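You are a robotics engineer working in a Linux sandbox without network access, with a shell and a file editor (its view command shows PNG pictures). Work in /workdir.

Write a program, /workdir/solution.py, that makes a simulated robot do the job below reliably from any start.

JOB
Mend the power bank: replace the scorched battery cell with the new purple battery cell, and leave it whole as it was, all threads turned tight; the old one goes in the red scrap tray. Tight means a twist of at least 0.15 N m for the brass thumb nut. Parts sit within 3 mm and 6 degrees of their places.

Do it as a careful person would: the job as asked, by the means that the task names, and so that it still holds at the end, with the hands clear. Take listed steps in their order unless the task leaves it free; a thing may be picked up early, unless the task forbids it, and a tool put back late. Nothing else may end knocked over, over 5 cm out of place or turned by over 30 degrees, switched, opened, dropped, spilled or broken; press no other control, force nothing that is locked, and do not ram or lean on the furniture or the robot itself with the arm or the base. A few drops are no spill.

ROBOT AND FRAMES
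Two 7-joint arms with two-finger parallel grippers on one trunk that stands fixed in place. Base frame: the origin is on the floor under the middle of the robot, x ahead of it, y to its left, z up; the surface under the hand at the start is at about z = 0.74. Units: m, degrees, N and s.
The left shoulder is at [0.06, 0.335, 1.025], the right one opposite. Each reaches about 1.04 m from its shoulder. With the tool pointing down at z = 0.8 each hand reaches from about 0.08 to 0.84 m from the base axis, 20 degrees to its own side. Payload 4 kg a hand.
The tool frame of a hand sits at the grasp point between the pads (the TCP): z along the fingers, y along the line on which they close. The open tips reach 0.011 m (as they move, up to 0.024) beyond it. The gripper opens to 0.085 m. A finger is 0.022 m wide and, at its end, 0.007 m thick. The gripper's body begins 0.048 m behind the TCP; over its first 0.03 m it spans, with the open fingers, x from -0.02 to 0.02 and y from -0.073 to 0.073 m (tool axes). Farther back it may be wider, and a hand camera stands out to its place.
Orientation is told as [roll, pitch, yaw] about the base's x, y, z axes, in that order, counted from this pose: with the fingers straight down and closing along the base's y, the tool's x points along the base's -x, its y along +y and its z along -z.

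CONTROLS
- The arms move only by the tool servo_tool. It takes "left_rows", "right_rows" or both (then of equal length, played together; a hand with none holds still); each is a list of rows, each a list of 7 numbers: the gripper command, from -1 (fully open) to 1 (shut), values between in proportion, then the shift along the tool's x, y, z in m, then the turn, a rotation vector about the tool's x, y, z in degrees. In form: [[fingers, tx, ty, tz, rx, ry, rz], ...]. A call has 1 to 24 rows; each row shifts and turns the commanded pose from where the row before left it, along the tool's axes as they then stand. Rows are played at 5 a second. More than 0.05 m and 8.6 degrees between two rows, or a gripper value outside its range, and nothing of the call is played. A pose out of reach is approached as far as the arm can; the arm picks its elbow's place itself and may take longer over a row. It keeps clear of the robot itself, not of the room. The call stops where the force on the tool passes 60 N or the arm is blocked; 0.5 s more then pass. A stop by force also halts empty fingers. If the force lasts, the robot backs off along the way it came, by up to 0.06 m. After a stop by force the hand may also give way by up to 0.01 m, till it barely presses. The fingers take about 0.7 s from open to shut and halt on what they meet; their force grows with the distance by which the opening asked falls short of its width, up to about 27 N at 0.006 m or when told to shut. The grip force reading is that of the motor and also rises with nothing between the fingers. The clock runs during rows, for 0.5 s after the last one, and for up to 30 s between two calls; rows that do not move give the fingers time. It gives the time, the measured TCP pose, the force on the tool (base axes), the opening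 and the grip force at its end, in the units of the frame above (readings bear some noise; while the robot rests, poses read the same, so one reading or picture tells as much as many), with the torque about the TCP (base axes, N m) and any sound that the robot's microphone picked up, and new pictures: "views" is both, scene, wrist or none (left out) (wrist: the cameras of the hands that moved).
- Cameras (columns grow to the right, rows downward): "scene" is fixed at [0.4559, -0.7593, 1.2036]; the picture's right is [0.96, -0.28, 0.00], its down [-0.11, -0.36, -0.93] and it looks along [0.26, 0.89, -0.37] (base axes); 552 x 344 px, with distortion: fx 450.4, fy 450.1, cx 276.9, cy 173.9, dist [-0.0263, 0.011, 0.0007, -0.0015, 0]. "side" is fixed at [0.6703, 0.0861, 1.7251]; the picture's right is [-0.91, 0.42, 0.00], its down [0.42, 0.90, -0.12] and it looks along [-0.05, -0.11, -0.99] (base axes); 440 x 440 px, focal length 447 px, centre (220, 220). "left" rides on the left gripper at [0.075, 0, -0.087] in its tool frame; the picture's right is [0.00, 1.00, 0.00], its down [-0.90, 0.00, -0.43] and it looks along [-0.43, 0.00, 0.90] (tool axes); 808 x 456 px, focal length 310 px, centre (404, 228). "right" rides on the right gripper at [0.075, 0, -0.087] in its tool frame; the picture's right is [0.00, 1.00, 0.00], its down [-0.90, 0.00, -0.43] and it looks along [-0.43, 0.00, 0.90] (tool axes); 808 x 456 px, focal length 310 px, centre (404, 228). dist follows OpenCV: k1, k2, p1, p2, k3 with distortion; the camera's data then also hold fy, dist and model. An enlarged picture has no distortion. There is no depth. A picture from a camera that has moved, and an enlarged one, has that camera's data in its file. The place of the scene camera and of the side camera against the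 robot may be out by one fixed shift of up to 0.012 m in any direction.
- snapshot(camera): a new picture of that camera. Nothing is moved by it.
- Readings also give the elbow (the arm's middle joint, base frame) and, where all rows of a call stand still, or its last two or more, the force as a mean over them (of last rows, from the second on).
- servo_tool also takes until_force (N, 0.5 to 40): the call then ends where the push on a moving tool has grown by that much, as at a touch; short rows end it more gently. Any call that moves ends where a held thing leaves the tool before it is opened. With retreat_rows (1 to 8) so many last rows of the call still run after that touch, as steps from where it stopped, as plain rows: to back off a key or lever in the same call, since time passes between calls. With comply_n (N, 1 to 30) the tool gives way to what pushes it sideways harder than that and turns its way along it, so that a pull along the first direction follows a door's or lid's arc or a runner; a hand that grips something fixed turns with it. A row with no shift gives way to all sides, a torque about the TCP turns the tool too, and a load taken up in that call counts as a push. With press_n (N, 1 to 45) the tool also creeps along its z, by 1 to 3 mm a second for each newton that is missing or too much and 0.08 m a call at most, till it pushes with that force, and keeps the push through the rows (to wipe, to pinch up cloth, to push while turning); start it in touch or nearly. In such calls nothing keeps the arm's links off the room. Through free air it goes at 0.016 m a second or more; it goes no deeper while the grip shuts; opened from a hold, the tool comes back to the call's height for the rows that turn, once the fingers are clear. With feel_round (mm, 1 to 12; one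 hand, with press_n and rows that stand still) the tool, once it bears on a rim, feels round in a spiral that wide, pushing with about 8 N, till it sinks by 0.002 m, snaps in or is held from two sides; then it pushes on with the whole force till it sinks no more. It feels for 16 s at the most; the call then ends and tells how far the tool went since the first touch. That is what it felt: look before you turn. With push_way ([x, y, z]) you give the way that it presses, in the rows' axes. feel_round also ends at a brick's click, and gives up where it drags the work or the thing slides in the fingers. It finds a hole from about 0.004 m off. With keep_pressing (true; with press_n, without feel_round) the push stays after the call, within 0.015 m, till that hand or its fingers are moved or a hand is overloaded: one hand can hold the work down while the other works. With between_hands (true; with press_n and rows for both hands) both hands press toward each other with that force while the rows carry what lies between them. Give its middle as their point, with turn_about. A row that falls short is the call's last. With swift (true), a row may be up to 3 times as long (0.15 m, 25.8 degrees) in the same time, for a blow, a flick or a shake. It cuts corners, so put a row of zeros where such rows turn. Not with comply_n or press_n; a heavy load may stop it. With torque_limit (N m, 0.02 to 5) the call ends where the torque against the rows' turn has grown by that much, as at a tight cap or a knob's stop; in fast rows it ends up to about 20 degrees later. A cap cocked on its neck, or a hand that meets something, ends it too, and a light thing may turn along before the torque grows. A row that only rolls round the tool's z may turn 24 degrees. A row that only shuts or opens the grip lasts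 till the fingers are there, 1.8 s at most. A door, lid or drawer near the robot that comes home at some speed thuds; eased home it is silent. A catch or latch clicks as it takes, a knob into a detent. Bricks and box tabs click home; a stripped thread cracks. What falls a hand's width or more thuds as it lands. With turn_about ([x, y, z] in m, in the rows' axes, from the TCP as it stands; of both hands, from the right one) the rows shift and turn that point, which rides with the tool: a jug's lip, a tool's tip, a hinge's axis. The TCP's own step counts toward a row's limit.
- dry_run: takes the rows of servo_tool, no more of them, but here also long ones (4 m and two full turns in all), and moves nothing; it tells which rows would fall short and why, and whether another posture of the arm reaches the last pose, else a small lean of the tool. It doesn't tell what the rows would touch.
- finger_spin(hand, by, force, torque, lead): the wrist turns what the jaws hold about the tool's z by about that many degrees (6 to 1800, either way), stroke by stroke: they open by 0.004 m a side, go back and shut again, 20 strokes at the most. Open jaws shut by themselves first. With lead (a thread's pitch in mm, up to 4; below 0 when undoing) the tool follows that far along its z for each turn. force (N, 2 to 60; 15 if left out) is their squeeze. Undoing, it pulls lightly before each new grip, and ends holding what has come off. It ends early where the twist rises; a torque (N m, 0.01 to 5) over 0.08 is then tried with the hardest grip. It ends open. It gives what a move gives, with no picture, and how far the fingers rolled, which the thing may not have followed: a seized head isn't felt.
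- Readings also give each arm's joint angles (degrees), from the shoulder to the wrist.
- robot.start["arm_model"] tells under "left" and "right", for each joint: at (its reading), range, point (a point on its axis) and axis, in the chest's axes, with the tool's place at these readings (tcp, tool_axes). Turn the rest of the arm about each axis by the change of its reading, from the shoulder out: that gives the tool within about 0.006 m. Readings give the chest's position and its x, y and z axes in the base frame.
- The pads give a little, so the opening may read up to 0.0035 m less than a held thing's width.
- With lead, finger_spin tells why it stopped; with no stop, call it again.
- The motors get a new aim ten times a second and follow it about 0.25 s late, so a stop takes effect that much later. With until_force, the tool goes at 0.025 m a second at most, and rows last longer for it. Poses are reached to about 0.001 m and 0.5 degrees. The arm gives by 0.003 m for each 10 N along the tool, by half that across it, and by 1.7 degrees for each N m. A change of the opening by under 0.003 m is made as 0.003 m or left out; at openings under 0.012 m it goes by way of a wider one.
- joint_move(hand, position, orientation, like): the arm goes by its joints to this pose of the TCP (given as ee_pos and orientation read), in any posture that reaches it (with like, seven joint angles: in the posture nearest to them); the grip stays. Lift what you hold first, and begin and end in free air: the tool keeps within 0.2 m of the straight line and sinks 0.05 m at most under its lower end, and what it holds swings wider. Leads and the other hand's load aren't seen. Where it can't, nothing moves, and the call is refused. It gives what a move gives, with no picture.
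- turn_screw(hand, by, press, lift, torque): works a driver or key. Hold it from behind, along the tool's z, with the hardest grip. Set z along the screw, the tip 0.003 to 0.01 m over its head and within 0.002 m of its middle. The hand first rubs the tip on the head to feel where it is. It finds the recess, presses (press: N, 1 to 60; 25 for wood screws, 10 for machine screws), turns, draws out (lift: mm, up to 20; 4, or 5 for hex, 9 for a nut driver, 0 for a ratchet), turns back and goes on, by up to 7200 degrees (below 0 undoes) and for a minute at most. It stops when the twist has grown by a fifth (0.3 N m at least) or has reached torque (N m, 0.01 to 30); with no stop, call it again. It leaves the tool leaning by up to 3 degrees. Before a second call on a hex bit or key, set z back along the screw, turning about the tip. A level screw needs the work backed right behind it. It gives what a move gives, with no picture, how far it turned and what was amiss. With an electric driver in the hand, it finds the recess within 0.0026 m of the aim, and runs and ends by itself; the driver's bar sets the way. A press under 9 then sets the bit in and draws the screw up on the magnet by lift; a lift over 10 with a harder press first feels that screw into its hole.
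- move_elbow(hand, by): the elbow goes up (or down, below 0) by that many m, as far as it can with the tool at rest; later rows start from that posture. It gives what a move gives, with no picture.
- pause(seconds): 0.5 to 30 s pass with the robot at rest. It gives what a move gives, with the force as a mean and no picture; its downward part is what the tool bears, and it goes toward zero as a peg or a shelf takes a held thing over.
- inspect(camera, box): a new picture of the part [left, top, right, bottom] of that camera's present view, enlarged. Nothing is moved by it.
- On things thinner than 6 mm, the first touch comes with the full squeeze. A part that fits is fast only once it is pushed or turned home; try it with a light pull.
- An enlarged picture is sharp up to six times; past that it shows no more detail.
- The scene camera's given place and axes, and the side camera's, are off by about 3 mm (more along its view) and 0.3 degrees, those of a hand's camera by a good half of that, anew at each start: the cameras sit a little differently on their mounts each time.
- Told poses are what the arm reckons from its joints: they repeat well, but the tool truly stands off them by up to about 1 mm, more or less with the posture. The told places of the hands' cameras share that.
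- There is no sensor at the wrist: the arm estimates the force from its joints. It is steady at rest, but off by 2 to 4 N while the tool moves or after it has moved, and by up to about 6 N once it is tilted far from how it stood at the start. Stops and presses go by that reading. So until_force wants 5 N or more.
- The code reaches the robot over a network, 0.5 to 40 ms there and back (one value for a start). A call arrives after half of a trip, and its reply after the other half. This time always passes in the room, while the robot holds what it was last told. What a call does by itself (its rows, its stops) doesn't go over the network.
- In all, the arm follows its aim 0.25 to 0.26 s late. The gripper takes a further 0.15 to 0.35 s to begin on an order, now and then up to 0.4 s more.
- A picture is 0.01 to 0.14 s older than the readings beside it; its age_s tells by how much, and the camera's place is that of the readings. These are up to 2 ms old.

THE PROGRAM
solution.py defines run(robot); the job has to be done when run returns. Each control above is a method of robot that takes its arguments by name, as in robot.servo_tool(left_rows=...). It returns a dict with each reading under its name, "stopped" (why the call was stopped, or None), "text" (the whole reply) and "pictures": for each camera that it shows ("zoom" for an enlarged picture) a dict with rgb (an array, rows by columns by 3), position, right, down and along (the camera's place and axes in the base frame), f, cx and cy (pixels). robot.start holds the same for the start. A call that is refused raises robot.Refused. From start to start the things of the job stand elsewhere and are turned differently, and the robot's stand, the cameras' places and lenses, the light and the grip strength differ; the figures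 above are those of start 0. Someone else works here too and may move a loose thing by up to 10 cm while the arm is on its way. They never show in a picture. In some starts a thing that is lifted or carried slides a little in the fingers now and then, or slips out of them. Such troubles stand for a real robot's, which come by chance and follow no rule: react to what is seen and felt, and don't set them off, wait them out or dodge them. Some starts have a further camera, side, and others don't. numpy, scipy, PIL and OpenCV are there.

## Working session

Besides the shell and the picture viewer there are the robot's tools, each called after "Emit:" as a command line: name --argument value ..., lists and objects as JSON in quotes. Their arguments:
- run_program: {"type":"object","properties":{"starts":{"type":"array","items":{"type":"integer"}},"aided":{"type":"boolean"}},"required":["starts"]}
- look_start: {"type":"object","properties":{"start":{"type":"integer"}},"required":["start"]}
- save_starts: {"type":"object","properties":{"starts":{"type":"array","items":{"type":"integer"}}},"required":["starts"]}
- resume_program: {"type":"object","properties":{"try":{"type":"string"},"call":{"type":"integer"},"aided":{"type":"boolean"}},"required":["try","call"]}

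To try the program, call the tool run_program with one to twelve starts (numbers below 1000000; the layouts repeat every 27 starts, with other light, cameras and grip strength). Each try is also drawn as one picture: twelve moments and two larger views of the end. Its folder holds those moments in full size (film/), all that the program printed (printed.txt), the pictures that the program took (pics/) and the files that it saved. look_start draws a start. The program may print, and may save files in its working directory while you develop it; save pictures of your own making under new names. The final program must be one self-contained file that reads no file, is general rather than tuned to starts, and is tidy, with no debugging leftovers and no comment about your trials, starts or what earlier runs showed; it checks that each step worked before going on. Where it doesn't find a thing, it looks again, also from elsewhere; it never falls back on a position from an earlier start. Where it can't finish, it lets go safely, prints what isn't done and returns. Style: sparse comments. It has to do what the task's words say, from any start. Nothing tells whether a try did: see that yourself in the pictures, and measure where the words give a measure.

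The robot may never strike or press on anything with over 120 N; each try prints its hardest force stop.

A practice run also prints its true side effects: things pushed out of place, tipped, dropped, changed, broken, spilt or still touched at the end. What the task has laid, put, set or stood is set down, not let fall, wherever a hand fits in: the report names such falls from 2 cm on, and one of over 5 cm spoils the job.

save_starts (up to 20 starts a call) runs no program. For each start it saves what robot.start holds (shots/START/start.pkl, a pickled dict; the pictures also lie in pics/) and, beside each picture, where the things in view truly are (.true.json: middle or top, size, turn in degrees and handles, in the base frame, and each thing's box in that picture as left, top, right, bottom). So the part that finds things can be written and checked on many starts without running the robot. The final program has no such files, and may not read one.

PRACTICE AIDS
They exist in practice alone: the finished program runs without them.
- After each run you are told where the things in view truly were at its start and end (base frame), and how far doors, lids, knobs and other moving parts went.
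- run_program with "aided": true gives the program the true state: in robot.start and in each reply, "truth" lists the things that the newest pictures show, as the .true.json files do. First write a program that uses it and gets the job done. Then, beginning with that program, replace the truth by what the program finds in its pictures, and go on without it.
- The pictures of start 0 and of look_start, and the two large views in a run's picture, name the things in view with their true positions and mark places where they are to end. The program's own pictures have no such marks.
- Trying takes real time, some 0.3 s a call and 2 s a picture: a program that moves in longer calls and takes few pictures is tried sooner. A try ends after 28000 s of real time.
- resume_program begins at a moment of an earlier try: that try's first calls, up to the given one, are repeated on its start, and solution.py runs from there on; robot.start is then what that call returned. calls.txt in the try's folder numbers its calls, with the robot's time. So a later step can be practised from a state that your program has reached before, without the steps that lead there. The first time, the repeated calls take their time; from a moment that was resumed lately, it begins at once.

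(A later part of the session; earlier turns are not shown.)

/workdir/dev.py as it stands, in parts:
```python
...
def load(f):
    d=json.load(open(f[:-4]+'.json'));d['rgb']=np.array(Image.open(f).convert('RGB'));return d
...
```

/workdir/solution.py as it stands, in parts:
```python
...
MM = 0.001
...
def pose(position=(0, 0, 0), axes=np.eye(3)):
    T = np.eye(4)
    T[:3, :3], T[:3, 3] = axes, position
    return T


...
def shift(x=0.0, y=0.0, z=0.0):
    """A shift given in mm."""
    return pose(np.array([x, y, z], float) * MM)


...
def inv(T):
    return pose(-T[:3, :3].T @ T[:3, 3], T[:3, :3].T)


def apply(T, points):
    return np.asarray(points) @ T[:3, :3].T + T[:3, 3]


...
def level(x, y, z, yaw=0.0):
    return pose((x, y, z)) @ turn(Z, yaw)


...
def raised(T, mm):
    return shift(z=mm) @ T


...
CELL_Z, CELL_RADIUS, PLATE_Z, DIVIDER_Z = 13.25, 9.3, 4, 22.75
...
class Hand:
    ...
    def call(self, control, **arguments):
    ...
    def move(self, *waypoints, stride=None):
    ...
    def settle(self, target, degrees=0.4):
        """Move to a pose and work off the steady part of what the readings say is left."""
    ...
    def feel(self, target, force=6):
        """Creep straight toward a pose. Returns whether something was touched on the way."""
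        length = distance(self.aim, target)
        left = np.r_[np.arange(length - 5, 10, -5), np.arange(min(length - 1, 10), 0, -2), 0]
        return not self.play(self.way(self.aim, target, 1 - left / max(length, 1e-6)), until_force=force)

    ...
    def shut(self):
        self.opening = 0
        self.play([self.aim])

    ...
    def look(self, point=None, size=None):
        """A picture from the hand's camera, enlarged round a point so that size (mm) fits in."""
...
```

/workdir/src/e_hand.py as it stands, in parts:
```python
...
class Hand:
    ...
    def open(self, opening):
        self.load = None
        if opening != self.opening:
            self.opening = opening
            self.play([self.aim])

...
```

```bash
cd /workdir && cat src/z_*.py build.sh lg.sh f.sh ed.py
```

```text
# ================================================================ DEV ONLY
import pickle as _pickle, time as _time, traceback as _tb
np.set_printoptions(precision=2, suppress=True, linewidth=220)
_LOG = open("log.txt", "w")
_S = dict(t=0, calls=0, pics=0, truth=[], job=None, fits=[], rec=0)
def _log(*a): print(f"[{_S['calls']:4d} {_S['t']:6.1f}]", *a, file=_LOG, flush=True)
def _sh(T): return np.r_[T[:3, 3] * 1000, Rotation.from_matrix(T[:3, :3]).as_euler("xyz", degrees=True)].round(2)
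def _name(shape):
    j = _S["job"]
    for t in [j.mat, j.bank, j.tray, j.cradle, *j.parts]:
        if t.shape.rods is shape.rods: return t.name
    return "?"
_call0 = Hand.call
def _call(self, control, **kw):
    _S["calls"] += 1
    read = self.read
    def spy(reply):
        _S["t"] = reply["time"]
        if True:
            n = self.name
            _log("  ", n[0].upper(), control[:6], len(kw.get(n + "_rows", [])), {k: v for k, v in kw.items() if k in ("until_force", "by")} or "",
                 np.array(reply[n + "_ee_pos"]) * 1000, reply[n + "_orientation"], "F", reply[n + "_force"], *(("Tz", reply[n + "_wrist_torque"][2]) if "torque_limit" in kw or control in ("finger_spin", "pause") else ()), "gap", round(reply[n + "_finger_gap"] * 1000, 1),
                 "q7", reply[n + "_joint angles"][6], (reply["stopped"] or "")[:160].replace("the force on the tool changed by as much as was asked", "TOUCH").split("TOUCH")[0] + ("TOUCH" if "as much as was asked" in (reply["stopped"] or "") else ""),
                 reply.get("sound") or "", reply.get("fingers rolled") or "", "OOR" if "out of reach" in reply["text"] else "")
            extra = [l for l in reply["text"].split("\n") if not l.startswith(("left_", "right_", "time", "chest", "stopped", "fingers rolled", "strokes", "truth", "left joints allow", "right joints allow"))]
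            if extra: _log("      text:", " | ".join(extra)[:400])
        read(reply)
    self.read = spy
    try: return _call0(self, control, **kw)
    finally: del self.read
Hand.call = _call
_look0 = Hand.look
def _look(self, *a, **k):
    v = _look0(self, *a, **k); v.index = _S["pics"]; v.truth = _S["truth"]; return v
Hand.look = _look
_KEY = {"mat": "blue work mat", "bank": "power bank", "tray": "red scrap tray", "cradle": "cell cradle", "cover": "power bank cover", "retainer": "cell retainer",
        "board": "charge board", "nut": "brass thumb nut", "scorched cell": "scorched battery cell", "new cell": "purple battery cell"}
_fit0 = fit
def fit(shape, T, views, play, swing, slack, axis=Z, others=(), taken=()):
    t0 = _time.process_time()
    R, score = _fit0(shape, T, views, play, swing, slack, axis, others, taken)
    name, tr = _name(shape), ""
    if name != "?":
        low, high = shape.bounds(); c = apply(R, (low + high) / 2)
        ts = [t for t in views[0].truth if t["name"] == _KEY[name]]
        if ts:
            t = min(ts, key=lambda t: np.linalg.norm(t["centre"] - c))
            tr = f"ERR {((c - t['centre']) * 1000).round(1)} yaw {(yaw_of(R) - t['yaw']) % 180 - 90:.1f} tilt {t.get('tilt')}"
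    if name != "?" or score > 0.8: _log(f"fit#{len(_S['fits'])}", name, "pic", [v.index for v in views], "play", play, f"score {score:.2f}", _sh(R), "moved", _sh(inv(T) @ R), tr, f"{_time.process_time() - t0:.1f}s")
    pack = lambda things: [(_name(s), s.solids, P) for s, P in things]
    _S["fits"].append(dict(name=name, on=[p.name for p in (_S["job"].retainer, _S["job"].board) if p.seated] if name == "bank" else [], T0=T, T=R, score=score, play=play, swing=swing, slack=slack, others=pack(others), taken=taken, filled=_S["job"].filled,
                           views=[(v.index, v.camera, pack(v.blockers)) for v in views]))
    _pickle.dump(_S["fits"], open("fits.pkl", "wb"))
    return R, score
def _trace(cls, *names):
    for n in names:
        def make(n, f):
            def g(self, *a, **k):
                _log(">>", n, *[x.name for x in a if hasattr(x, "name")])
                t0 = _time.process_time()
                try: r = f(self, *a, **k)
                except (Setback, Failed) as e:
                    _log("!!", n, e); raise
                if n == "choose_grip" and r[1] is not None: _log("   grip", round(r[0], 1), r[1].hand.name, _sh(r[1].tool), r[1].opening)
                if n == "plan_places": _log("   spots", {p.name: _sh(s[0])[[0, 1, 5]] for p, s in self.spots.items()}, f"{_time.process_time() - t0:.1f}s")
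                if n in ("off_seat", "press_cell", "lower"): _log("   ->", n, round(float(r), 2))
                if n == "stud_offset": _log("   ->", n, _sh(r)[:2])
                if n == "check_hold": _log("   held", _sh(inv(a[0].held)), "nominal", _sh(a[0].grip.tool))
                if n == "take_bearings": _log("   place", _sh(r[0]), "error", _sh(inv(r[0]) @ r[1] @ r[0]))
                return r
            return g
        setattr(cls, n, make(n, getattr(cls, n)))
_trace(Job, "get_ready", "review", "recover", "unscrew", "screw_on", "take_off", "put_on", "find_scorched_cell", "press_bank", "pull_cell", "scrap_cell", "load_cell",
       "choose_grip", "close_on", "set_down", "plan_places", "park", "take_bearings", "check_hold", "bring_home", "off_seat", "press_cell", "stud_offset", "find", "stand_back")
_trace(Hand, "lower", "calibrate")
_init0 = Job.__init__
def _init(self, robot):
    _init0(self, robot); _S["job"] = self
Job.__init__ = _init
_run0 = run
class _Spy:
    def __init__(s, r): s._r = r
    def __getattr__(s, n):
        f = getattr(s._r, n)
        if n not in ("snapshot", "inspect"): return f
        def g(**k):
            reply = f(**k); _S["calls"] += 1; _S["pics"] += 1; _S["truth"] = reply.get("truth") or []
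            return reply
        return g
def run(robot):
    try: _run0(_Spy(robot))
    except Exception:
        _log(_tb.format_exc()); print("CRASH", _tb.format_exc()[-300:])
#!/bin/bash
# build.sh [dev [extra.py]]
cd /workdir; cat src/[a-y]_*.py > solution.py
if [ "$1" = dev ]; then cat src/z_debug.py $2 >> solution.py; fi
python -c "import ast;ast.parse(open('solution.py').read())" && wc -l solution.py
#!/bin/bash
# lg.sh run from-pattern n
awk -v p="$2" 'f||$0~p{f=1;print}' /workdir/runs/$1/log.txt | head -n $3 | sed -E 's/ +/ /g; s/\[ /[/g; s/ \]/]/g; s/stopped in row ([0-9]+) \((left|right) hand\):/r\1/; s/ play [0-9]+//; s/ [0-9.]+s$//; s/servo_ //' | cut -c1-${4:-200}
#!/bin/bash
sed -E 's/ +/ /g; s/\[ /[/g; s/ \]/]/g; s/ [0-9.]+s$//; s/servo_ //; s/moved \[[^]]*\]//; s/nominal \[[^]]*\]//; s/stopped in row ([0-9]+) \((left|right) hand\):/r\1/; s/ q7 [-0-9.]+//; s/\{.until_force.: ([0-9]+)\}/u\1/; s/^\[([0-9]+) [0-9.]+\]/\1/; s/ play [0-9]+//; s/ pic \[[^]]*\]//' | cut -c1-${1:-170}
def edit(p,*pairs):
    p='/workdir/'+p;s=open(p).read()
    for a,b in pairs:
        if isinstance(a,tuple): i=s.index(a[0]);j=s.index(a[1],i);s=s[:i]+b+s[j:]
        else:
            assert s.count(a)==1,(p,a,s.count(a));s=s.replace(a,b)
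    open(p,'w').write(s)
```

```bash
cd /workdir && for s in 5 21 0 7; do echo == $s; grep -E '!!|-> lower|-> off_seat|>> (put_on|load_cell|screw_on|take_off|scrap)' runs/018_start$s/log.txt | sed -E 's/^\[ *[0-9]+ +[0-9.]+\] *//' | tr '\n' ';' | sed 's/-> lower/L/g; s/-> off_seat/off/g; s/>> //g'; echo; done
```

```text
== 5
L -3.18;L -4.08;take_off cover;L -0.72;take_off board;!! close_on the fingers missed the board;!! take_off the fingers missed the board;take_off board;L -0.17;take_off retainer;L 0.79;scrap_cell;L 0.83;L 0.03;load_cell;L -5.88;L 0.22;L -0.47;off 0.45;put_on retainer;L -0.72;off 1.86;put_on board;L -0.07;off 1.35;put_on cover;L 0.2;off 3.68;screw_on nut;L 1.24;off 1.28;screw_on nut;L 2.22;off 2.65;
== 21
L -3.08;L -2.68;take_off cover;L -0.42;take_off board;L -0.17;take_off retainer;L 0.59;scrap_cell;L 0.83;L 1.03;load_cell;L -5.51;L 0.49;L -0.36;off 0.95;put_on retainer;L 0.51;off 0.77;put_on board;L -0.06;off 1.32;put_on cover;L 0.34;off 0.88;screw_on nut;L 0.26;off 1.03;screw_on nut;L 7.8;L 7.72;!! bring_home the nut does not go into its place;!! screw_on the nut does not go into its place;L 2.43;screw_on nut;L 1.27;off 1.4;
== 0
L -2.68;L -1.58;take_off cover;L 0.58;take_off board;L 0.43;take_off retainer;L -0.01;scrap_cell;L 0.93;L 0.98;load_cell;L 2.15;L 4.58;L 5.17;!! bring_home the new cell does not go into its place;!! load_cell the new cell does not go into its place;L -0.98;load_cell;L 4.36;L 8.94;!! bring_home the new cell does not go into its place;!! load_cell the new cell does not go into its place;L -0.58;load_cell;L -5.52;L -0.52;L -0.02;off 0.64;put_on retainer;L 0.08;off 1.61;put_on board;L 0.44;off 0.8;put_on cover;L 0.08;off 3.47;screw_on nut;L 0.28;off 0.74;screw_on nut;L 1.41;off 2.48;
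== 7
L -3.58;L -2.78;take_off cover;L -0.02;take_off board;L 0.43;take_off retainer;L 0.09;scrap_cell;L 0.63;L 0.13;load_cell;L -0.22;L -5.57;L 0.03;L -1.13;off 0.26;put_on retainer;L -0.54;off 1.11;put_on board;L 0.25;off 1.55;put_on cover;L 0.45;off 0.66;screw_on nut;L 1.02;off 0.95;screw_on nut;L -0.74;off 1.3;
```

```bash
cd /workdir && ./lg.sh 018_start0 '>> load_cell' 150 | ./f.sh 190 | grep -vE 'choose_grip|>> lower|>> close_on'
```

```text
225 >> load_cell
225 >> bring_home new cell
225 grip -32.7 right [-0. -4.83 18.97 180. -24. 90.] 28
225 grip 7.1 right [-5.28 -5.02 22.85 166.36 -17.52 94.18] 28
226 R 1 [438.8 -398.9 980.3] [0.1, 0.1, 180.0] F [0.6, 1.1, -0.8] gap 29.2 
227 L 14 [438.4 400.5 979.2] [0.4, 0.0, 179.9] F [-0.3, -0.2, -0.5] gap 28.4 
228 R 12 [823.5 -241. 819.4] [14.0, 21.7, -120.6] F [-0.6, 0.5, 0.6] gap 29.6 
229 fit#51 new cell score 0.56 [851.04 -229.75 749.74 1.46 0.05 -35.14]  ERR [0. 0.3 0.7] yaw -0.1 tilt 80
230 R 3 [834.4 -234.6 796.5] [13.9, 17.5, -120.6] F [-1.2, 1.8, 0.3] gap 29.2 
231 R 8 u6 [843.1 -231.5 773.2] [13.9, 17.6, -120.7] F [0.5, 0.7, 1.9] gap 29.2 
232 R 1 [843.7 -230.6 774.3] [13.9, 17.6, -121.2] F [0.4, 2.2, 1.7] gap 18.0 
232 >> park right
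232 >> set_down right
233 R 4 [843.9 -230.8 808.2] [13.9, 17.6, -121.2] F [0.9, -0.5, -0.5] gap 18.0 
234 R 13 [625.5 -278.9 807.5] [0.2, 17.9, -179.9] F [0.8, -0.6, 0.1] gap 18.0 
235 R 10 u6 [625.7 -279.2 779.9] [0.2, 17.9, -179.9] F [-0.6, -0.1, 2.1] gap 18.0 r9 TOUCH 
235 -> lower 2.15
236 R 1 [625.7 -279.3 779.9] [0.2, 17.9, -179.9] F [-0.5, -0.1, 1.9] gap 28.1 
237 R 4 [625.6 -279.1 829.7] [0.2, 18.1, -179.9] F [0.7, 0.1, 0.0] gap 28.1 
238 fit#52 new cell score 0.72 [631.55 -279.6 755.77 -1.18 0.22 -89.27]  ERR [0.5 0.4 1.8] yaw -0.3 tilt 93
238 grip 7.4 right [0. 0. 18.69 180. 0. 90.] 28
238 >> take_bearings new cell
239 R 17 [653.6 -39.8 805.3] [0.3, -0.2, -90.1] F [0.4, 0.9, 0.2] gap 28.1 
241 fit#53 bank score 0.78 [654.33 -39.57 746.23 -0.07 0.02 0.1]  ERR [0.3 0.5 0.7] yaw 0.1 tilt 0
241 place [654.33 -39.17 758.25 0. 0. 0.1] error [-0. -0.01 -1.23 0.07 -0.02 -0.]
241 grip 7.4 right [0. 0. 18.69 180. 0. 90.] 28
242 R 3 [653.7 -39.8 826.4] [0.4, -0.1, -90.1] F [-0.4, 0.6, -2.6] gap 28.1 
243 R 17 [630.9 -280.1 823.] [-0.2, 0.3, -179.1] F [-0.7, 0.7, 0.4] gap 28.1 
244 fit#54 new cell score 0.74 [631.48 -279.25 755.6 -0.76 0. -89.19]  ERR [0.5 0.7 1.6] yaw -0.2 tilt 93
245 R 3 [631.3 -279.3 798.] [-0.2, 0.3, -179.1] F [-0.4, -0.1, 0.1] gap 28.1 
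246 R 9 u6 [631. -279.1 772.9] [-0.2, 0.3, -179.1] F [0.5, 0.0, 0.3] gap 28.1 
247 R 1 [631. -279. 773.] [-0.2, 0.3, -179.1] F [0.0, -0.3, 0.5] gap 18.0 
248 R 4 [631.3 -279.6 826.5] [-0.2, 0.3, -179.1] F [0.0, 0.1, -2.3] gap 18.0 
249 R 17 [654.5 -39.1 804.8] [0.3, -0.2, -90.2] F [0.4, 1.2, 0.9] gap 18.0 
249 >> check_hold right
251 fit#55 new cell score 0.79 [654.6 -39.26 786.56 -1.65 -0.31 -0.5]  ERR [-0.4 0.7 0.6] yaw -0.5 tilt 90
251 held [0.01 -0.33 19.47 179.99 -1.38 90.3] 
252 R 3 [654.4 -38.9 805.3] [0.2, 1.2, -89.7] F [0.0, 1.5, -1.3] gap 18.0 
253 R 3 [654.2 -39.5 799.5] [0.1, 1.2, -89.8] F [0.4, 1.0, -0.7] gap 18.0 
254 R 8 u6 [654.2 -39.5 789.3] [0.2, 1.2, -89.7] F [-0.3, -0.3, -1.1] gap 18.0 r5 TOUCH 
254 -> lower 4.58
255 R 5 [654.3 -39.2 810.2] [0.2, 1.4, -89.7] F [0.9, -0.7, -1.5] gap 18.0 
255 >> check_hold right
257 fit#56 new cell score 0.80 [654.37 -38.88 791.95 0.1 -0.19 0.05]  ERR [0.4 0.1 1.] yaw 0.0 tilt 90
257 held [0.01 -0.2 19.48 179.99 -1.23 90.25] 
258 R 3 [654.3 -39.3 810.] [0.2, 1.3, -89.7] F [0.8, -0.8, -1.5] gap 18.0 
259 R 3 [654.5 -39.2 800.1] [0.2, 1.3, -89.7] F [-1.4, 0.8, -0.8] gap 18.0 
260 R 8 u6 [654.9 -39.2 789.9] [0.2, 1.4, -89.7] F [-0.1, 0.9, 1.8] gap 18.0 r6 TOUCH 
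260 -> lower 5.17
261 R 5 [653.9 -39.2 809.4] [0.2, 1.4, -89.7] F [0.4, -0.6, -1.7] gap 18.0 
261 >> check_hold right
263 fit#57 new cell score 0.81 [653.97 -38.89 791.15 0.14 -0.19 0.04]  ERR [-0. 0.1 1.1] yaw 0.0 tilt 90
263 held [0. -0.19 19.48 179.99 -1.19 90.25] 
263 !! bring_home the new cell does not go into its place
263 !! load_cell the new cell does not go into its place
263 >> recover
263 >> park right
263 >> set_down right
264 R 3 [654.3 -38.9 826.7] [-0.3, 1.1, -89.7] F [0.2, 0.4, -2.1] gap 18.0 
265 R 17 [622.9 -271.9 801.5] [-0.1, 1.0, -179.4] F [1.0, 1.0, 1.2] gap 18.0 
266 R 10 u6 [622.8 -271.8 772.8] [-0.1, 0.8, -179.4] F [0.8, 0.0, 0.9] gap 18.0 r10 TOUCH 
266 -> lower -0.98
267 R 1 [622.8 -271.8 772.8] [-0.1, 0.8, -179.4] F [0.7, 0.0, 1.3] gap 28.1 
268 R 4 [623. -271.6 823.4] [-0.1, 1.0, -179.4] F [0.6, 0.4, -0.5] gap 28.1 
269 fit#58 new cell score 0.78 [623.59 -271.58 755.13 -0.96 0.01 -89.4]  ERR [0.6 0.4 1.1] yaw -0.4 tilt 90
269 >> review
270 R 8 [629.5 -60.3 983.] [-5.2, 11.0, 179.5] F [-1.0, -0.4, -1.6] gap 28.1 
271 R 1 [629.2 -60.2 982.1] [-5.2, 11.0, 179.5] F [-0.6, 0.0, -1.1] gap 85.2 
272 fit#59 bank score 0.77 [653.93 -39.48 745.98 0.04 0.03 0.1]  ERR [-0.1 0.5 0.5] yaw 0.1 tilt 0
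272 fit#60 tray score 0.95 [735.83 152.54 742.33 0.13 0.11 0.14]  ERR [-1.1 2.5 -3.2] yaw 0.1 tilt 0
272 fit#61 cradle score 0.98 [725.27 -240.02 745.33 -0.09 -0.01 0.03]  ERR [0.3 -0. 0.8] yaw 0.0 tilt 0
272 fit#62 cover score 0.99 [581.93 40.27 745.84 -0.01 0.12 0.64]  ERR [-0. 0.3 1.3] yaw -0.4 tilt 0
272 fit#63 retainer score 1.00 [729.94 -71.59 745.17 0.01 -0.09 0.02]  ERR [-0.1 0.4 0.2] yaw 0.0 tilt 0
272 fit#64 board score 0.93 [584.93 -174.93 745.68 0.02 -0.03 -0.06]  ERR [-0.1 0.1 1.] yaw -0.1 tilt 0
272 fit#65 nut score 0.90 [654.84 -232.72 742.23 0.04 0. -6.37]  ERR [-1.2 -0.7 -2.3] yaw 29.6 tilt 0
272 fit#66 nut score 0.90 [654.55 154.04 743.02 -0.04 -0. -1.98]  ERR [-1.4 2. -1.5] yaw 0.0 tilt 0
272 fit#67 new cell score 0.56 [622.97 -271.47 755.08 -2.01 -0.03 -91.13]  ERR [-0. 0.5 1.1] yaw -2.1 tilt 90
272 >> load_cell
272 >> bring_home new cell
272 grip 7.4 right [0. 0. 18.69 180. 0. 90.] 28
272 grip 7.4 right [0. 0. 18.69 180. 0. 90.] 28
272 >> take_bearings new cell
273 R 1 [629.2 -60.2 982.1] [-5.2, 11.0, 179.5] F [-0.5, 0.0, -1.1] gap 27.5 
274 R 17 [654.6 -40. 805.4] [0.3, -0.3, -90.2] F [-0.3, 1.4, 0.3] gap 27.5 
276 fit#68 bank score 0.77 [654.15 -39.73 746.24 -0.07 0.06 0.1]  ERR [0.2 0.3 0.7] yaw 0.1 tilt 0
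276 place [654.15 -39.33 758.25 0. 0. 0.1] error [-0.01 -0.01 -1.24 0.07 -0.06 -0.]
276 grip 7.4 right [0. 0. 18.69 180. 0. 90.] 28
277 R 3 [655.2 -38.8 826.3] [0.4, -0.2, -90.2] F [-0.6, 0.2, 0.1] gap 27.5 
278 R 17 [623.3 -271.7 823.1] [0.2, 0.1, 178.8] F [-0.5, 0.5, 0.7] gap 27.5 
279 fit#69 new cell score 0.76 [623.44 -271.62 755.48 -0.87 -0. -89.43]  ERR [0.4 0.4 1.5] yaw -0.4 tilt 90
280 R 3 [623.8 -272. 797.8] [0.2, 0.2, -179.8] F [0.3, 1.4, 0.5] gap 27.5 
281 R 2 [623.6 -271.8 798.8] [0.2, 0.2, -179.8] F [-0.4, 0.8, -0.3] gap 27.5 
282 R 9 u6 [623.4 -271.5 773.4] [0.2, 0.1, -179.8] F [-0.7, 0.8, 0.5] gap 27.5 
283 R 1 [623.4 -271.5 773.4] [0.2, 0.1, -179.8] F [-0.9, 0.8, 0.6] gap 18.0 
284 R 4 [623. -271.5 827.1] [0.2, 0.2, -179.8] F [-0.9, -0.9, -1.2] gap 18.0 
285 R 17 [654.6 -39.4 804.8] [0.1, -0.1, -90.3] F [-1.1, -1.3, 1.2] gap 18.0 
285 >> check_hold right
287 fit#70 new cell score 0.77 [654.64 -39.64 785.86 -1.43 -0.1 -0.53]  ERR [-0.4 0.4 0.9] yaw -0.5 tilt 90
287 held [0.03 -0.19 20.19 179.99 -1.26 90.23] 
288 R 3 [654.6 -39.4 805.2] [0.4, 0.9, -89.8] F [-0.8, 1.4, 0.1] gap 18.0 
289 R 3 [654.9 -39.3 801.1] [0.4, 0.9, -89.8] F [0.4, 1.4, -0.3] gap 18.0 
290 R 2 [653.3 -39.7 800.5] [0.4, 0.9, -89.8] F [-0.7, 0.7, -0.3] gap 18.0 
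291 R 2 [654.5 -40.1 800.] [0.4, 0.9, -89.8] F [-0.7, -0.3, 0.3] gap 18.0 
292 R 2 [654.5 -40. 800.1] [0.4, 0.9, -89.8] F [-0.7, -0.2, 0.2] gap 18.0 
293 R 8 u6 [654.7 -39.4 789.8] [0.3, 1.4, -89.6] F [-0.7, 0.3, -1.3] gap 18.0 r6 TOUCH 
293 -> lower 4.36
294 R 5 [653.8 -39.2 810.7] [0.2, 1.0, -89.6] F [-0.3, 1.5, -1.8] gap 18.0 
294 >> check_hold right
296 fit#71 new cell score 0.82 [653.85 -39.13 791.74 -0.18 -0.2 0.13]  ERR [-0.2 -0.1 0.7] yaw 0.1 tilt 90
296 held [0.07 -0.06 20.21 179.99 -1.11 90.27] 
297 R 3 [654.2 -38.2 810.3] [0.2, 1.0, -89.6] F [-0.6, 1.8, -1.8] gap 18.0 
298 R 3 [653.9 -38.5 800.7] [0.2, 1.0, -89.6] F [-0.5, -0.8, -0.5] gap 18.0 
299 R 8 u6 [653.3 -38.5 794.4] [0.1, 1.0, -89.6] F [0.5, 1.3, 0.6] gap 18.0 r3 TOUCH 
299 -> lower 8.94
300 R 4 [654.4 -38.6 810.9] [0.2, 1.0, -89.6] F [-0.6, -0.5, -0.3] gap 18.0 
300 >> check_hold right
302 fit#72 new cell score 0.80 [654.49 -38.61 791.96 0.58 -0.2 0.23]  ERR [0.5 0.4 -0.] yaw 0.2 tilt 90
302 held [0.03 0.29 20.18 180. -0.35 90.16] 
302 !! bring_home the new cell does not go into its place
302 !! load_cell the new cell does not go into its place
302 >> recover
302 >> park right
302 >> set_down right
303 R 3 [654.7 -38.6 828.5] [-0.2, 1.2, -90.1] F [-0.2, 0.1, -1.8] gap 18.0 
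304 R 17 [618.3 -279.3 804.] [0.1, 0.2, 179.9] F [0.3, 0.0, 0.3] gap 18.0 
305 R 10 u6 [619. -279.9 773.9] [0.1, 0.0, 179.9] F [-0.9, 0.5, 4.3] gap 18.0 
305 -> lower -0.58
306 R 1 [618.6 -279.9 773.8] [0.1, -0.1, 179.9] F [0.8, 0.5, 0.4] gap 28.1 
307 R 4 [618.5 -279.7 820.8] [0.3, 0.4, 179.9] F [0.8, -0.2, -1.8] gap 28.1 
308 fit#73 new cell score 0.74 [618.91 -279.96 755.73 -0.5 -0. -90.15]  ERR [0.9 0. 1.7] yaw -0.1 tilt 90
308 >> review
309 R 9 [629.7 -59.8 982.9] [-5.0, 10.4, 179.2] F [-0.8, -0.5, -1.0] gap 28.1 
310 R 1 [630.1 -60.6 983.3] [-5.1, 10.5, 179.2] F [0.2, 0.4, -0.8] gap 84.8 
```

```bash
cd /workdir && ./lg.sh 018_start0 '^. 310 ' 60 | ./f.sh 190 | grep -vE 'choose_grip|>> lower|>> close_on|tray|cradle|cover|nut|board|retainer' | head -40; ls runs/018_start0/pics | sed -n '1,200p' | grep png | tr '\n' ' ' | cut -c1-1500
```

```text
310 R 1 [630.1 -60.6 983.3] [-5.1, 10.5, 179.2] F [0.2, 0.4, -0.8] gap 84.8 
311 fit#74 bank score 0.78 [654.01 -39.09 745.89 0.15 0.01 0.06]  ERR [0. 0.9 0.4] yaw 0.1 tilt 0
311 fit#82 new cell score 0.58 [617.91 -280.3 755.36 -2.87 -0. -92.04]  ERR [-0.1 -0.3 1.4] yaw -2.0 tilt 90
311 >> load_cell
311 >> bring_home new cell
311 grip 7.4 right [0. 0. 18.69 180. 0. 90.] 28
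311 grip 7.4 right [0. 0. 18.69 180. 0. 90.] 28
311 >> take_bearings new cell
312 R 1 [630.1 -60.6 983.2] [-5.1, 10.5, 179.2] F [0.3, 0.5, -0.8] gap 27.5 
313 R 17 [654.2 -38.5 805.3] [0.0, -0.1, -90.2] F [-0.2, 0.3, -0.7] gap 27.5 
315 fit#83 bank score 0.76 [654.38 -39.21 746. -0.01 -0.02 0.13]  ERR [0.4 0.8 0.5] yaw 0.1 tilt 0
315 place [654.38 -38.81 758.25 0. 0. 0.13] error [0. -0. -1. 0.01 0.02 -0.]
315 grip 7.4 right [0. 0. 18.69 180. 0. 90.] 28
316 R 3 [654.7 -38.8 826.3] [0.0, 0.0, -90.0] F [0.0, 0.8, -0.9] gap 27.5 
317 R 17 [617.1 -280.2 824.9] [0.1, 0.0, 177.4] F [-0.2, -0.3, -1.0] gap 27.5 
318 fit#84 new cell score 0.72 [618.65 -279.73 755.19 -0.69 0. -90.14]  ERR [0.7 0.3 1.2] yaw -0.1 tilt 90
319 R 3 [617.9 -279.2 799.2] [0.2, 0.0, 179.7] F [0.9, 0.1, -0.5] gap 27.5 
320 R 2 [618.8 -279.6 798.5] [0.2, 0.0, 179.7] F [-0.9, 0.7, 1.3] gap 27.5 
321 R 9 u6 [618.4 -280.2 773.3] [0.2, -0.1, 179.7] F [0.7, 0.0, -0.7] gap 27.5 
322 R 1 [618.5 -280.1 773.5] [0.2, -0.1, 179.7] F [0.8, -0.3, -1.4] gap 18.0 
323 R 4 [618.8 -280.3 827.2] [0.2, 0.0, 179.6] F [0.5, -0.7, -2.1] gap 18.0 
324 R 17 [655.3 -39.5 804.6] [0.1, 0.1, -90.4] F [0.6, 0.7, 0.6] gap 18.0 
324 >> check_hold right
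326 fit#85 new cell score 0.80 [655.34 -39.56 786.32 -1.01 -0.1 -0.61]  ERR [0.3 0.4 0.3] yaw -0.6 tilt 90
326 held [-0.02 -0.28 19.27 180. -1.1 90.21] 
327 R 3 [655.5 -39.9 805.1] [0.0, 1.0, -89.9] F [0.4, 0.5, -1.9] gap 18.0 
328 R 3 [655.5 -39.6 799.1] [0.0, 0.9, -89.9] F [-0.2, 1.4, -0.2] gap 18.0 
329 R 2 [654.5 -39. 800.1] [0.0, 1.0, -89.9] F [1.1, 2.5, 0.2] gap 18.0 
330 R 8 u6 [654.7 -38.9 779.] [0.0, 0.9, -89.9] F [-0.4, 1.6, 0.4] gap 18.0 
330 -> lower -5.52
331 R 6 u14 [655.1 -38.9 777.] [0.1, 0.7, -90.1] F [-1.1, 0.6, 2.2] gap 18.0 r6 TOUCH 
331 -> lower -0.52
332 R 1 [655.1 -38.8 777.] [0.1, 0.7, -90.0] F [-0.4, 1.2, 1.5] gap 28.1 
333 R 4 [655.2 -39.2 827.3] [-0.2, 0.9, -90.0] F [-0.2, -0.1, -1.5] gap 28.1 
333 >> press_cell right
334 R 3 [653.7 -32. 811.] [-0.1, 1.4, -89.6] F [-0.3, 0.4, -1.0] gap 28.1 
335 R 1 [653.7 -32.1 811.] [-0.1, 1.4, -89.6] F [-0.4, 0.4, -0.9] gap 0.0 
336 R 11 u25 [654. -32.5 791.8] [-0.1, 1.3, -89.6] F [-0.9, -0.3, 3.1] gap 0.0 r11 TOUCH 
336 text: heard: snap
336 -> lower -0.02
000_left.png 000_right.png 000_scene.png 000_side.png 006_zoom.png 010_zoom.png 014_left.png 018_right.png 022_left.png 023_zoom.png 027_right.png 030_right.png 032_right.png 033_zoom.png 036_right.png 039_right.png 040_zoom.png 045_left.png 056_zoom.png 111_zoom.png 116_right.png 122_zoom.png 174_zoom.png 179_right.png 190_right.png 194_right.png 195_zoom.png 208_zoom.png 212_right.png 213_zoom.png 226_right.png 227_zoom.png 231_right.png 234_right.png 242_left.png 243_zoom.png 256_left.png 261_zoom.png 266_zoom.png 275_zoom.png 277_right.png 278_zoom.png 282_zoom.png 288_right.png 289_zoom.png 294_right.png 295_zoom.png 300_right.png 301_zoom.png 308_zoom.png 311_right.png 314_right.png 315_zoom.png 318_zoom.png 325_right.png 326_zoom.png 335_right.png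 336_zoom.png 341_right.png 342_zoom.png 348_zoom.png 351_right.png 354_right.png 355_zoom.png 359_zoom.png 366_right.png 367_zoom.png 380_right.png 381_zoom.png 385_right.png 386_zoom.png 388_right.png 389_zoom.png 396_right.png 397_zoom.png 404_right.png 405_zoom.png 408_right.png 409_zoom.png 411_zoom.png 421_right.png 422_zoom.png 429_right.png 430_zoom.png 434_left.png 435_zoom.png 437_left.png 446_left.png 447_zoom.png 457_left.png 458_zoom.png 462_right.png 463_zoom.png 465_zoom.png 474_right.png 475_zoom.png 486_left.png 494_zoom.png 531_right.png 532_zoom.png 
```

```bash
cd /workdir && for r in 018_start5 018_start21 018_start7 017_start13; do echo == $r; awk '/>> load_cell/{f=1} /put_on retainer/{f=0} f' runs/$r/log.txt | grep -E 'fit#.* bank|place|held|-> lower|TOUCH|fit#.*new cell' | ./f.sh 170 | tail -n 14; done
```

```text
== 018_start5
235 fit#58 bank score 0.81 [654.08 11.02 745.39 0.21 -0.04 0.61]  ERR [0.1 -0.1 -0.1] yaw 0.6 tilt 0
235 place [654.07 11.42 758.25 0. 0. 0.61] error [0.01 0.05 -0.39 -0.21 0.04 0.]
238 fit#59 new cell score 0.89 [653.6 -219.43 754.41 -0.15 0. -7.13]  ERR [0.6 0.6 0.4] yaw -0.1 tilt 0
248 fit#60 new cell score 0.87 [653.78 11.1 785.86 -0.4 -0.3 0.79]  ERR [-0.2 0.1 0.9] yaw -0.2 tilt 1
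248 held [-0. 0.05 18.93 180. 0.71 -90.09] 
251 -> lower -5.88
252 R 6 u14 [654. 11.5 777.4] [-0.2, -0.6, 90.6] F [-0.6, -0.5, 1.4] gap 17.9 r6 TOUCH 
252 -> lower 0.22
257 R 11 u25 [654.6 18.5 791.3] [-0.3, -0.9, 90.5] F [0.8, -0.5, 3.8] gap 0.0 r11 TOUCH 
257 -> lower -0.47
261 fit#61 new cell score 0.90 [654.57 11.33 758.62 -0.18 -0. 0.6]  ERR [0.6 0.3 0.6] yaw 0.6 tilt 1
261 fit#62 bank score 0.83 [654.62 11.19 745.21 0.15 -0.14 0.61]  ERR [0.6 0.1 -0.3] yaw 0.6 tilt 0
== 018_start21
224 fit#50 bank score 0.78 [604.79 -39.39 745.26 0.14 -0.12 0.34]  ERR [0.7 0.6 -0.2] yaw 0.3 tilt 0
224 place [604.79 -38.99 758.25 0. 0. 0.34] error [0.03 0.03 -0.26 -0.14 0.12 0.]
227 fit#51 new cell score 0.90 [608.24 -239.5 754.42 -0.14 -0. 20.03]  ERR [0.2 0.5 0.4] yaw 0.0 tilt 0
234 fit#52 new cell score 0.86 [604.8 -39.03 786.9 -0.34 0.3 0.48]  ERR [-0.2 -0. 0.9] yaw 0.5 tilt 1
234 held [-0.08 0.48 18.66 180. 0.58 -90.18] 
238 -> lower -5.51
239 R 6 u14 [604.5 -38.6 777.4] [0.0, -0.2, 89.8] F [0.4, -2.2, 4.6] gap 18.0 r6 TOUCH 
239 -> lower 0.49
244 R 11 u25 [605.5 -32.4 791.4] [-0.1, -0.7, 90.1] F [-0.1, -1.0, 4.5] gap 0.0 r11 TOUCH 
244 -> lower -0.36
248 fit#53 new cell score 0.90 [604.99 -39.32 759.3 -0.27 -0. -0.01]  ERR [-0. 0.7 1.3] yaw -0.0 tilt 1
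248 fit#54 bank score 0.82 [605.02 -39.32 745.44 0.07 -0.12 0.4]  ERR [-0. 0.6 -0.1] yaw 0.4 tilt 0
== 018_start7
239 -> lower -0.22
242 fit#51 new cell score 0.85 [593.17 -233.13 754.87 -2.04 -0.01 134.69]  ERR [-0.8 -0.1 0.9] yaw -1.3 tilt 0
247 fit#52 bank score 0.78 [604.68 -40.16 745.04 -0.05 -0.15 -0.06]  ERR [-0.4 -0.1 -0.5] yaw -0.1 tilt 0
247 place [604.68 -39.76 758.25 0. 0. -0.06] error [0.04 -0.01 -0.04 0.05 0.15 -0.]
250 fit#53 new cell score 0.89 [593.12 -232.92 753.95 -0.04 -0. 135.72]  ERR [-0.9 0.1 -0.] yaw -0.3 tilt 0
257 fit#54 new cell score 0.85 [604.01 -38.78 786.52 -0.23 0.1 0.61]  ERR [0. 0.2 0.5] yaw 0.6 tilt 0
257 held [-0.06 -0.53 18.52 180. 0.37 -90.01] 
261 -> lower -5.57
262 R 6 u14 [605. -40.6 776.8] [0.1, -0.1, 90.1] F [-1.0, 0.4, 1.6] gap 18.0 r6 TOUCH 
262 -> lower 0.03
267 R 11 u25 [605. -32.3 790.6] [-0.2, -0.6, 89.9] F [-1.7, 0.8, 4.1] gap 0.0 r11 TOUCH 
267 -> lower -1.13
271 fit#55 new cell score 0.94 [605.18 -39.84 758.55 -0.3 0. -0.02]  ERR [0.2 0.2 0.5] yaw -0.0 tilt 3
271 fit#56 bank score 0.85 [605.18 -40.12 745.24 -0.11 -0.19 -0.02]  ERR [0.1 -0.1 -0.3] yaw -0.0 tilt 0
== 017_start13
240 fit#53 new cell score 0.90 [563.8 317.4 755.24 -0.13 0. 179.99]  ERR [0.8 -0.6 1.2] yaw -0.0 tilt 148
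251 fit#54 new cell score 0.90 [619.82 110.52 792.02 0.1 0. 0.5]  ERR [-0.2 0.5 1.] yaw 0.5 tilt 148
251 fit#55 bank score 0.81 [655.56 111.29 746.02 -0.06 0.11 0.12]  ERR [-0.4 -0.7 0.5] yaw 0.1 tilt 0
251 held [0.07 -0.02 19.66 -180. -0.26 -90.1]  tool [655.63 111.67 777.91 -180. -0.26 -89.98]
255 -> lower -4.41
256 -> lower -0.71
261 L 11 u25 [656.4 104.9 791.5] [0.1, 0.1, 89.9] F [-0.1, -0.9, 1.5] gap 0.0 r11 TOUCH 
261 -> lower -0.22
265 fit#56 new cell score 0.42 [655.96 111.09 760.38 -0.64 -0.02 0.04]  ERR [-0. 0.1 2.4] yaw 0.0 tilt 148
265 fit#57 bank score 0.74 [656. 111.46 745.88 -0.01 -0.06 0.03]  ERR [-0. 0.5 0.4] yaw 0.0 tilt 0
269 fit#58 new cell score 0.66 [655.31 110.55 757.02 -0.03 0. 0.23]  ERR [-0.7 -0.5 -1.] yaw 0.2 tilt 148
269 fit#59 new cell score 0.68 [655.41 110.71 758.15 -0.05 0. 0.22]  ERR [-0.6 -0.3 0.2] yaw 0.2 tilt 148
270 fit#60 new cell score 0.95 [655.53 110.73 758.15 0.3 -0. -0.1]  ERR [-0.5 -0.3 0.1] yaw -0.1 tilt 148
270 fit#61 bank score 0.63 [655.69 110.63 746.09 -0.07 -0.16 -0.01]  ERR [-0.4 -0.3 0.6] yaw -0.0 tilt 0
```

```bash
cd /workdir && python - <<'E'
import json,glob
d=json.load(open(glob.glob('shots/0/pics/*side*.true.json')[0]))
for t in (d if isinstance(d,list) else d['things']): print({k:v for k,v in t.items() if k not in('box',)})
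E
cat mont.py; python mont.py /tmp/m.png 2 808 runs/018_start0/pics/243_zoom.png runs/018_start0/pics/278_zoom.png runs/018_start0/pics/289_zoom.png runs/018_start0/pics/295_zoom.png; head -c 600 runs/018_start0/calls.txt
```

```text
{'name': 'power bank cover', 'centre': [0.655, -0.04, 0.766], 'size': [0.268, 0.04, 0.035], 'yaw': -90.0, 'tilt': 0, 'foot_top_z': [0.749, 0.784]}
{'name': 'purple battery cell', 'centre': [0.851, -0.23, 0.749], 'size': [0.064, 0.018, 0.018], 'yaw': -125.0, 'tilt': 80, 'foot_top_z': [0.739, 0.76]}
{'name': 'brass thumb nut', 'centre': [0.655, 0.081, 0.79], 'size': [0.025, 0.024, 0.013], 'yaw': -90.0, 'tilt': 0, 'foot_top_z': [0.784, 0.797]}
{'name': 'brass thumb nut', 'centre': [0.655, -0.161, 0.79], 'size': [0.025, 0.024, 0.013], 'yaw': -90.0, 'tilt': 0, 'foot_top_z': [0.784, 0.797]}
{'name': 'red scrap tray inside', 'top': [0.737, 0.15, 0.749], 'size': [0.11, 0.07], 'yaw': -90.0}
{'name': 'power bank', 'centre': [0.655, -0.04, 0.77], 'size': [0.268, 0.04, 0.049], 'yaw': -90.0, 'tilt': 0, 'foot_top_z': [0.745, 0.794]}
{'name': 'cell cradle', 'centre': [0.725, -0.24, 0.75], 'size': [0.06, 0.044, 0.011], 'yaw': -90.0, 'tilt': 0, 'foot_top_z': [0.745, 0.756]}
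{'name': 'blue work mat', 'centre': [0.665, -0.04, 0.742], 'size': [0.52, 0.25, 0.005], 'yaw': -90.0, 'tilt': 0, 'foot_top_z': [0.74, 0.745]}
{'name': 'red scrap tray', 'centre': [0.737, 0.15, 0.758], 'size': [0.12, 0.08, 0.026], 'yaw': -90.0, 'tilt': 0, 'foot_top_z': [0.745, 0.771]}
import sys,glob
from PIL import Image, ImageDraw
# usage: mont.py out cols width files...
out,cols,w=sys.argv[1],int(sys.argv[2]),int(sys.argv[3]); fs=sys.argv[4:]
ims=[Image.open(f).convert('RGB') for f in fs]
import os
if os.environ.get('ROT'): ims=[i.rotate(180) for i in ims]
ims=[i.resize((w,int(i.size[1]*w/i.size[0])),Image.LANCZOS) for i in ims]
h=max(i.size[1] for i in ims)
M=Image.new('RGB',(w*cols,h*((len(ims)+cols-1)//cols)))
for k,(i,f) in enumerate(zip(ims,fs)):
    ImageDraw.Draw(i).text((3,3),f.split('/')[-1] if len(set(x.rsplit('/',1)[0] for x in fs))==1 else f[-36:],fill=(255,255,0))
    M.paste(i,((k%cols)*w,(k//cols)*h))
M.save(out)
1 8.0 s joint_move
2 15.6 s joint_move
3 18.9 s servo_tool
4 18.9 s inspect
5 22.5 s servo_tool
6 25.2 s servo_tool
7 25.2 s inspect
8 28.1 s servo_tool
9 31.8 s servo_tool
10 31.8 s snapshot
11 39.6 s servo_tool
12 42.3 s servo_tool
13 42.4 s snapshot
14 67.8 s servo_tool
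15 71.1 s servo_tool
16 71.1 s snapshot
17 71.4 s inspect
18 74.9 s servo_tool
19 77.8 s servo_tool
20 77.8 s snapshot
21 83.3 s servo_tool
22 83.3 s snapshot
23 88.3 s servo_tool
24 88.3 s snapshot
25 88.5 s inspect
26 91.1 s servo_tool
27 91.1 s snapshot
28 95.4 s servo_tool
29 95.4 s snapshot
30 95.7 s inspect
31 100.1 s 
```

View /tmp/m.png

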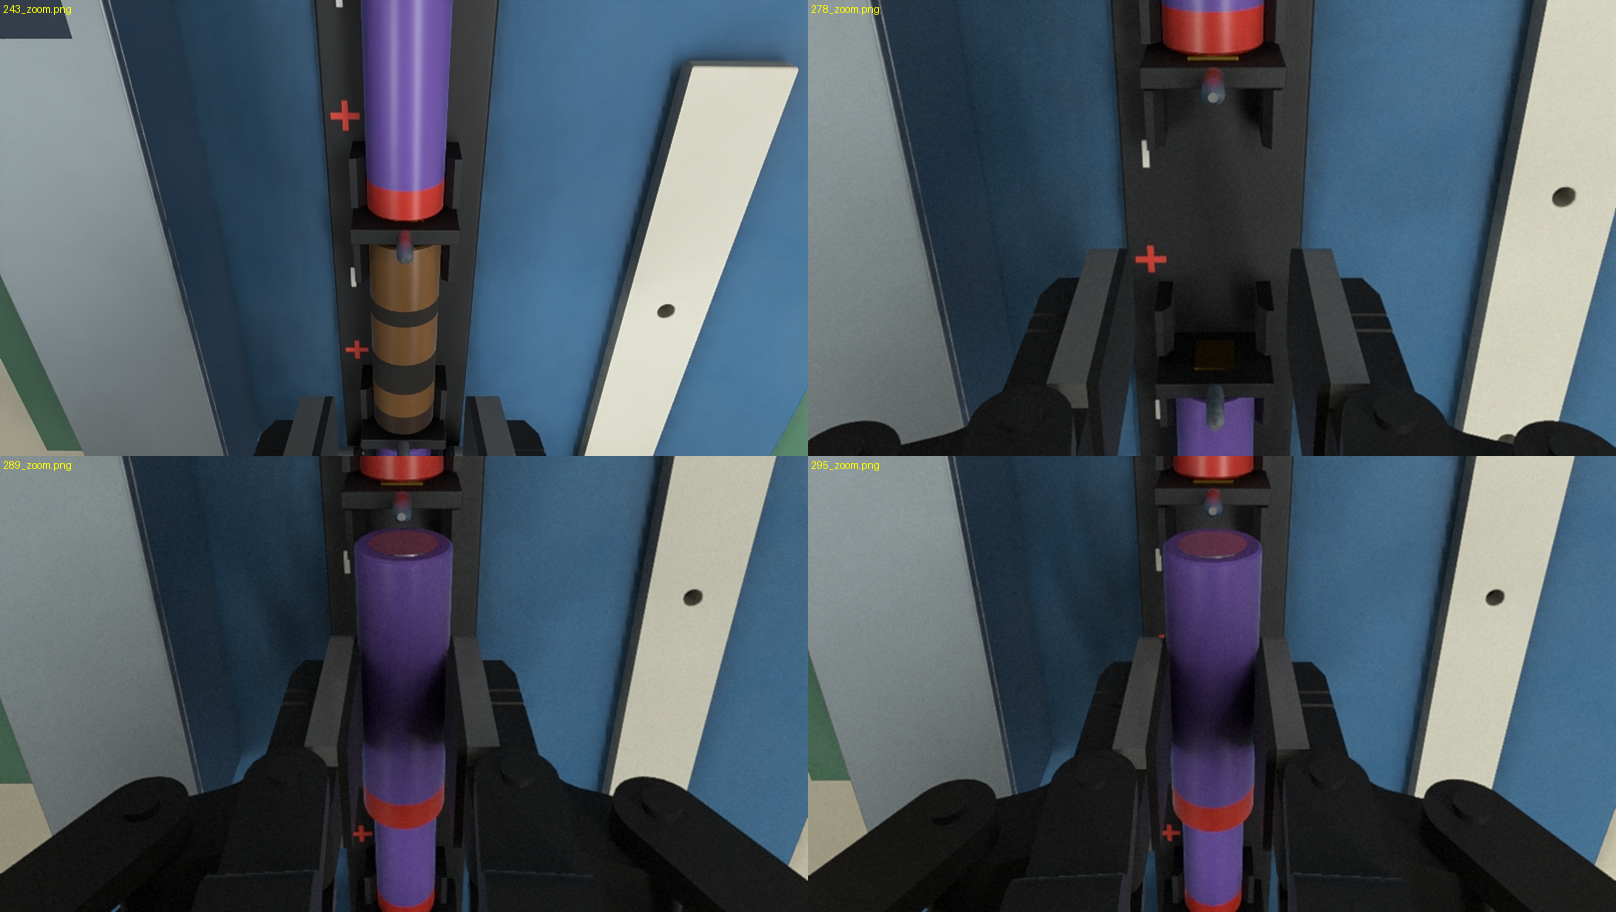

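```bash
cd /workdir && ./lg.sh 018_start5 '^. 246 ' 12 | ./f.sh 150; sed -n '246,251p;471,475p' runs/018_start5/calls.txt; cat > /tmp/exp.py <<'E'

# ===== experiment
np.set_printoptions(precision=2, suppress=True, linewidth=200)
class _R:
    def __init__(s, r):
        s._r = r; s.start = dict(r.start); s.start["pictures"] = {n: r.snapshot(camera=n)["pictures"][n] for n in ("left", "right")}
        s.start.setdefault("stopped", None)
    def __getattr__(s, n): return getattr(s._r, n)
def run(robot):
    r = _R(robot)
    L, R = Hand(r, "left"), Hand(r, "right"); L.other, R.other = R, L
    if r.start["time"] < 900:
        h = R; h.opening = 0
        bank = level(0.65408, 0.01102, 0.745, 0.61)
        tool = pose(np.array([0, 0.05, 18.93]) * MM, Rotation.from_euler("xyz", [180, 0.71, -90.09], degrees=True).as_matrix())
        for dy in (0, -0.5, 0.5, -1, 1, -0.8, 0.8, -1.3, 1.3, -1.6, 1.6, 0, -2.1, 2.1, 0, -1, 1):
            T = bank @ shift(y=dy, z=CELL_Z) @ tool
            h.settle(raised(T, 22))
            p0 = (inv(bank) @ h.pose @ inv(tool))[:3, 3] / MM
            t = h.feel(raised(T, 9.5), 6)
            p = (inv(bank) @ h.pose @ inv(tool))[:3, 3] / MM
            print(dy, "from", p0[:2], "to", p - (0, 0, CELL_Z), "TOUCH" if t else "", h.force)
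            h.move(raised(bank @ shift(z=CELL_Z) @ tool, 28), stride=8)
            if t: h.look(apply(bank, (0, 0, 0.03)), 110)
    else:
        h = L; h.shut()
        for d in [0] + [1.5] * 4 + [-1.5] * 4 + [-2] * 14:
            rep = h.call("servo_tool", left_rows=[[1, 0, 0, 0, 0, 0, d], [1, 0, 0, 0, 0, 0, 0], [1, 0, 0, 0, 0, 0, 0]])
            print(d, rep["left_orientation"][2], rep["left_wrist_torque"][2], rep.get("sound") or "", end=" | ")
E
cat src/[a-y]_*.py /tmp/exp.py > solution.py; python -c "import solution"
```

```text
246 R 14 [653.7 11.5 804.4] [-0.3, -0.1, 90.7] F [2.1, 0.5, 0.0] gap 17.9 
246 >> check_hold right
248 fit#60 new cell score 0.87 [653.78 11.1 785.86 -0.4 -0.3 0.79]  ERR [-0.2 0.1 0.9] yaw -0.2 tilt 1
248 held [-0. 0.05 18.93 180. 0.71 -90.09] 
249 R 3 [654. 11.2 804.6] [-0.1, -0.8, 90.6] F [1.7, 0.8, -0.7] gap 17.9 
250 R 3 [653.9 11.8 799.1] [-0.2, -0.8, 90.7] F [2.2, -0.1, -0.2] gap 17.9 
250 >> lower
251 R 8 u6 [654.4 11.5 778.3] [-0.2, -0.8, 90.7] F [1.1, 0.8, 0.2] gap 17.9 
251 -> lower -5.88
251 >> lower
252 R 6 u14 [654. 11.5 777.4] [-0.2, -0.6, 90.6] F [-0.6, -0.5, 1.4] gap 17.9 r6 TOUCH 
252 text: heard: snap
246 564.4 s servo_tool
247 564.4 s snapshot
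248 564.5 s inspect
249 565.8 s servo_tool
250 566.9 s servo_tool
251 569.0 s servo_tool
471 975.3 s servo_tool
472 976.4 s servo_tool
473 1020.2 s finger_spin
474 1021.5 s servo_tool
475 1021.5 s snapshot
```

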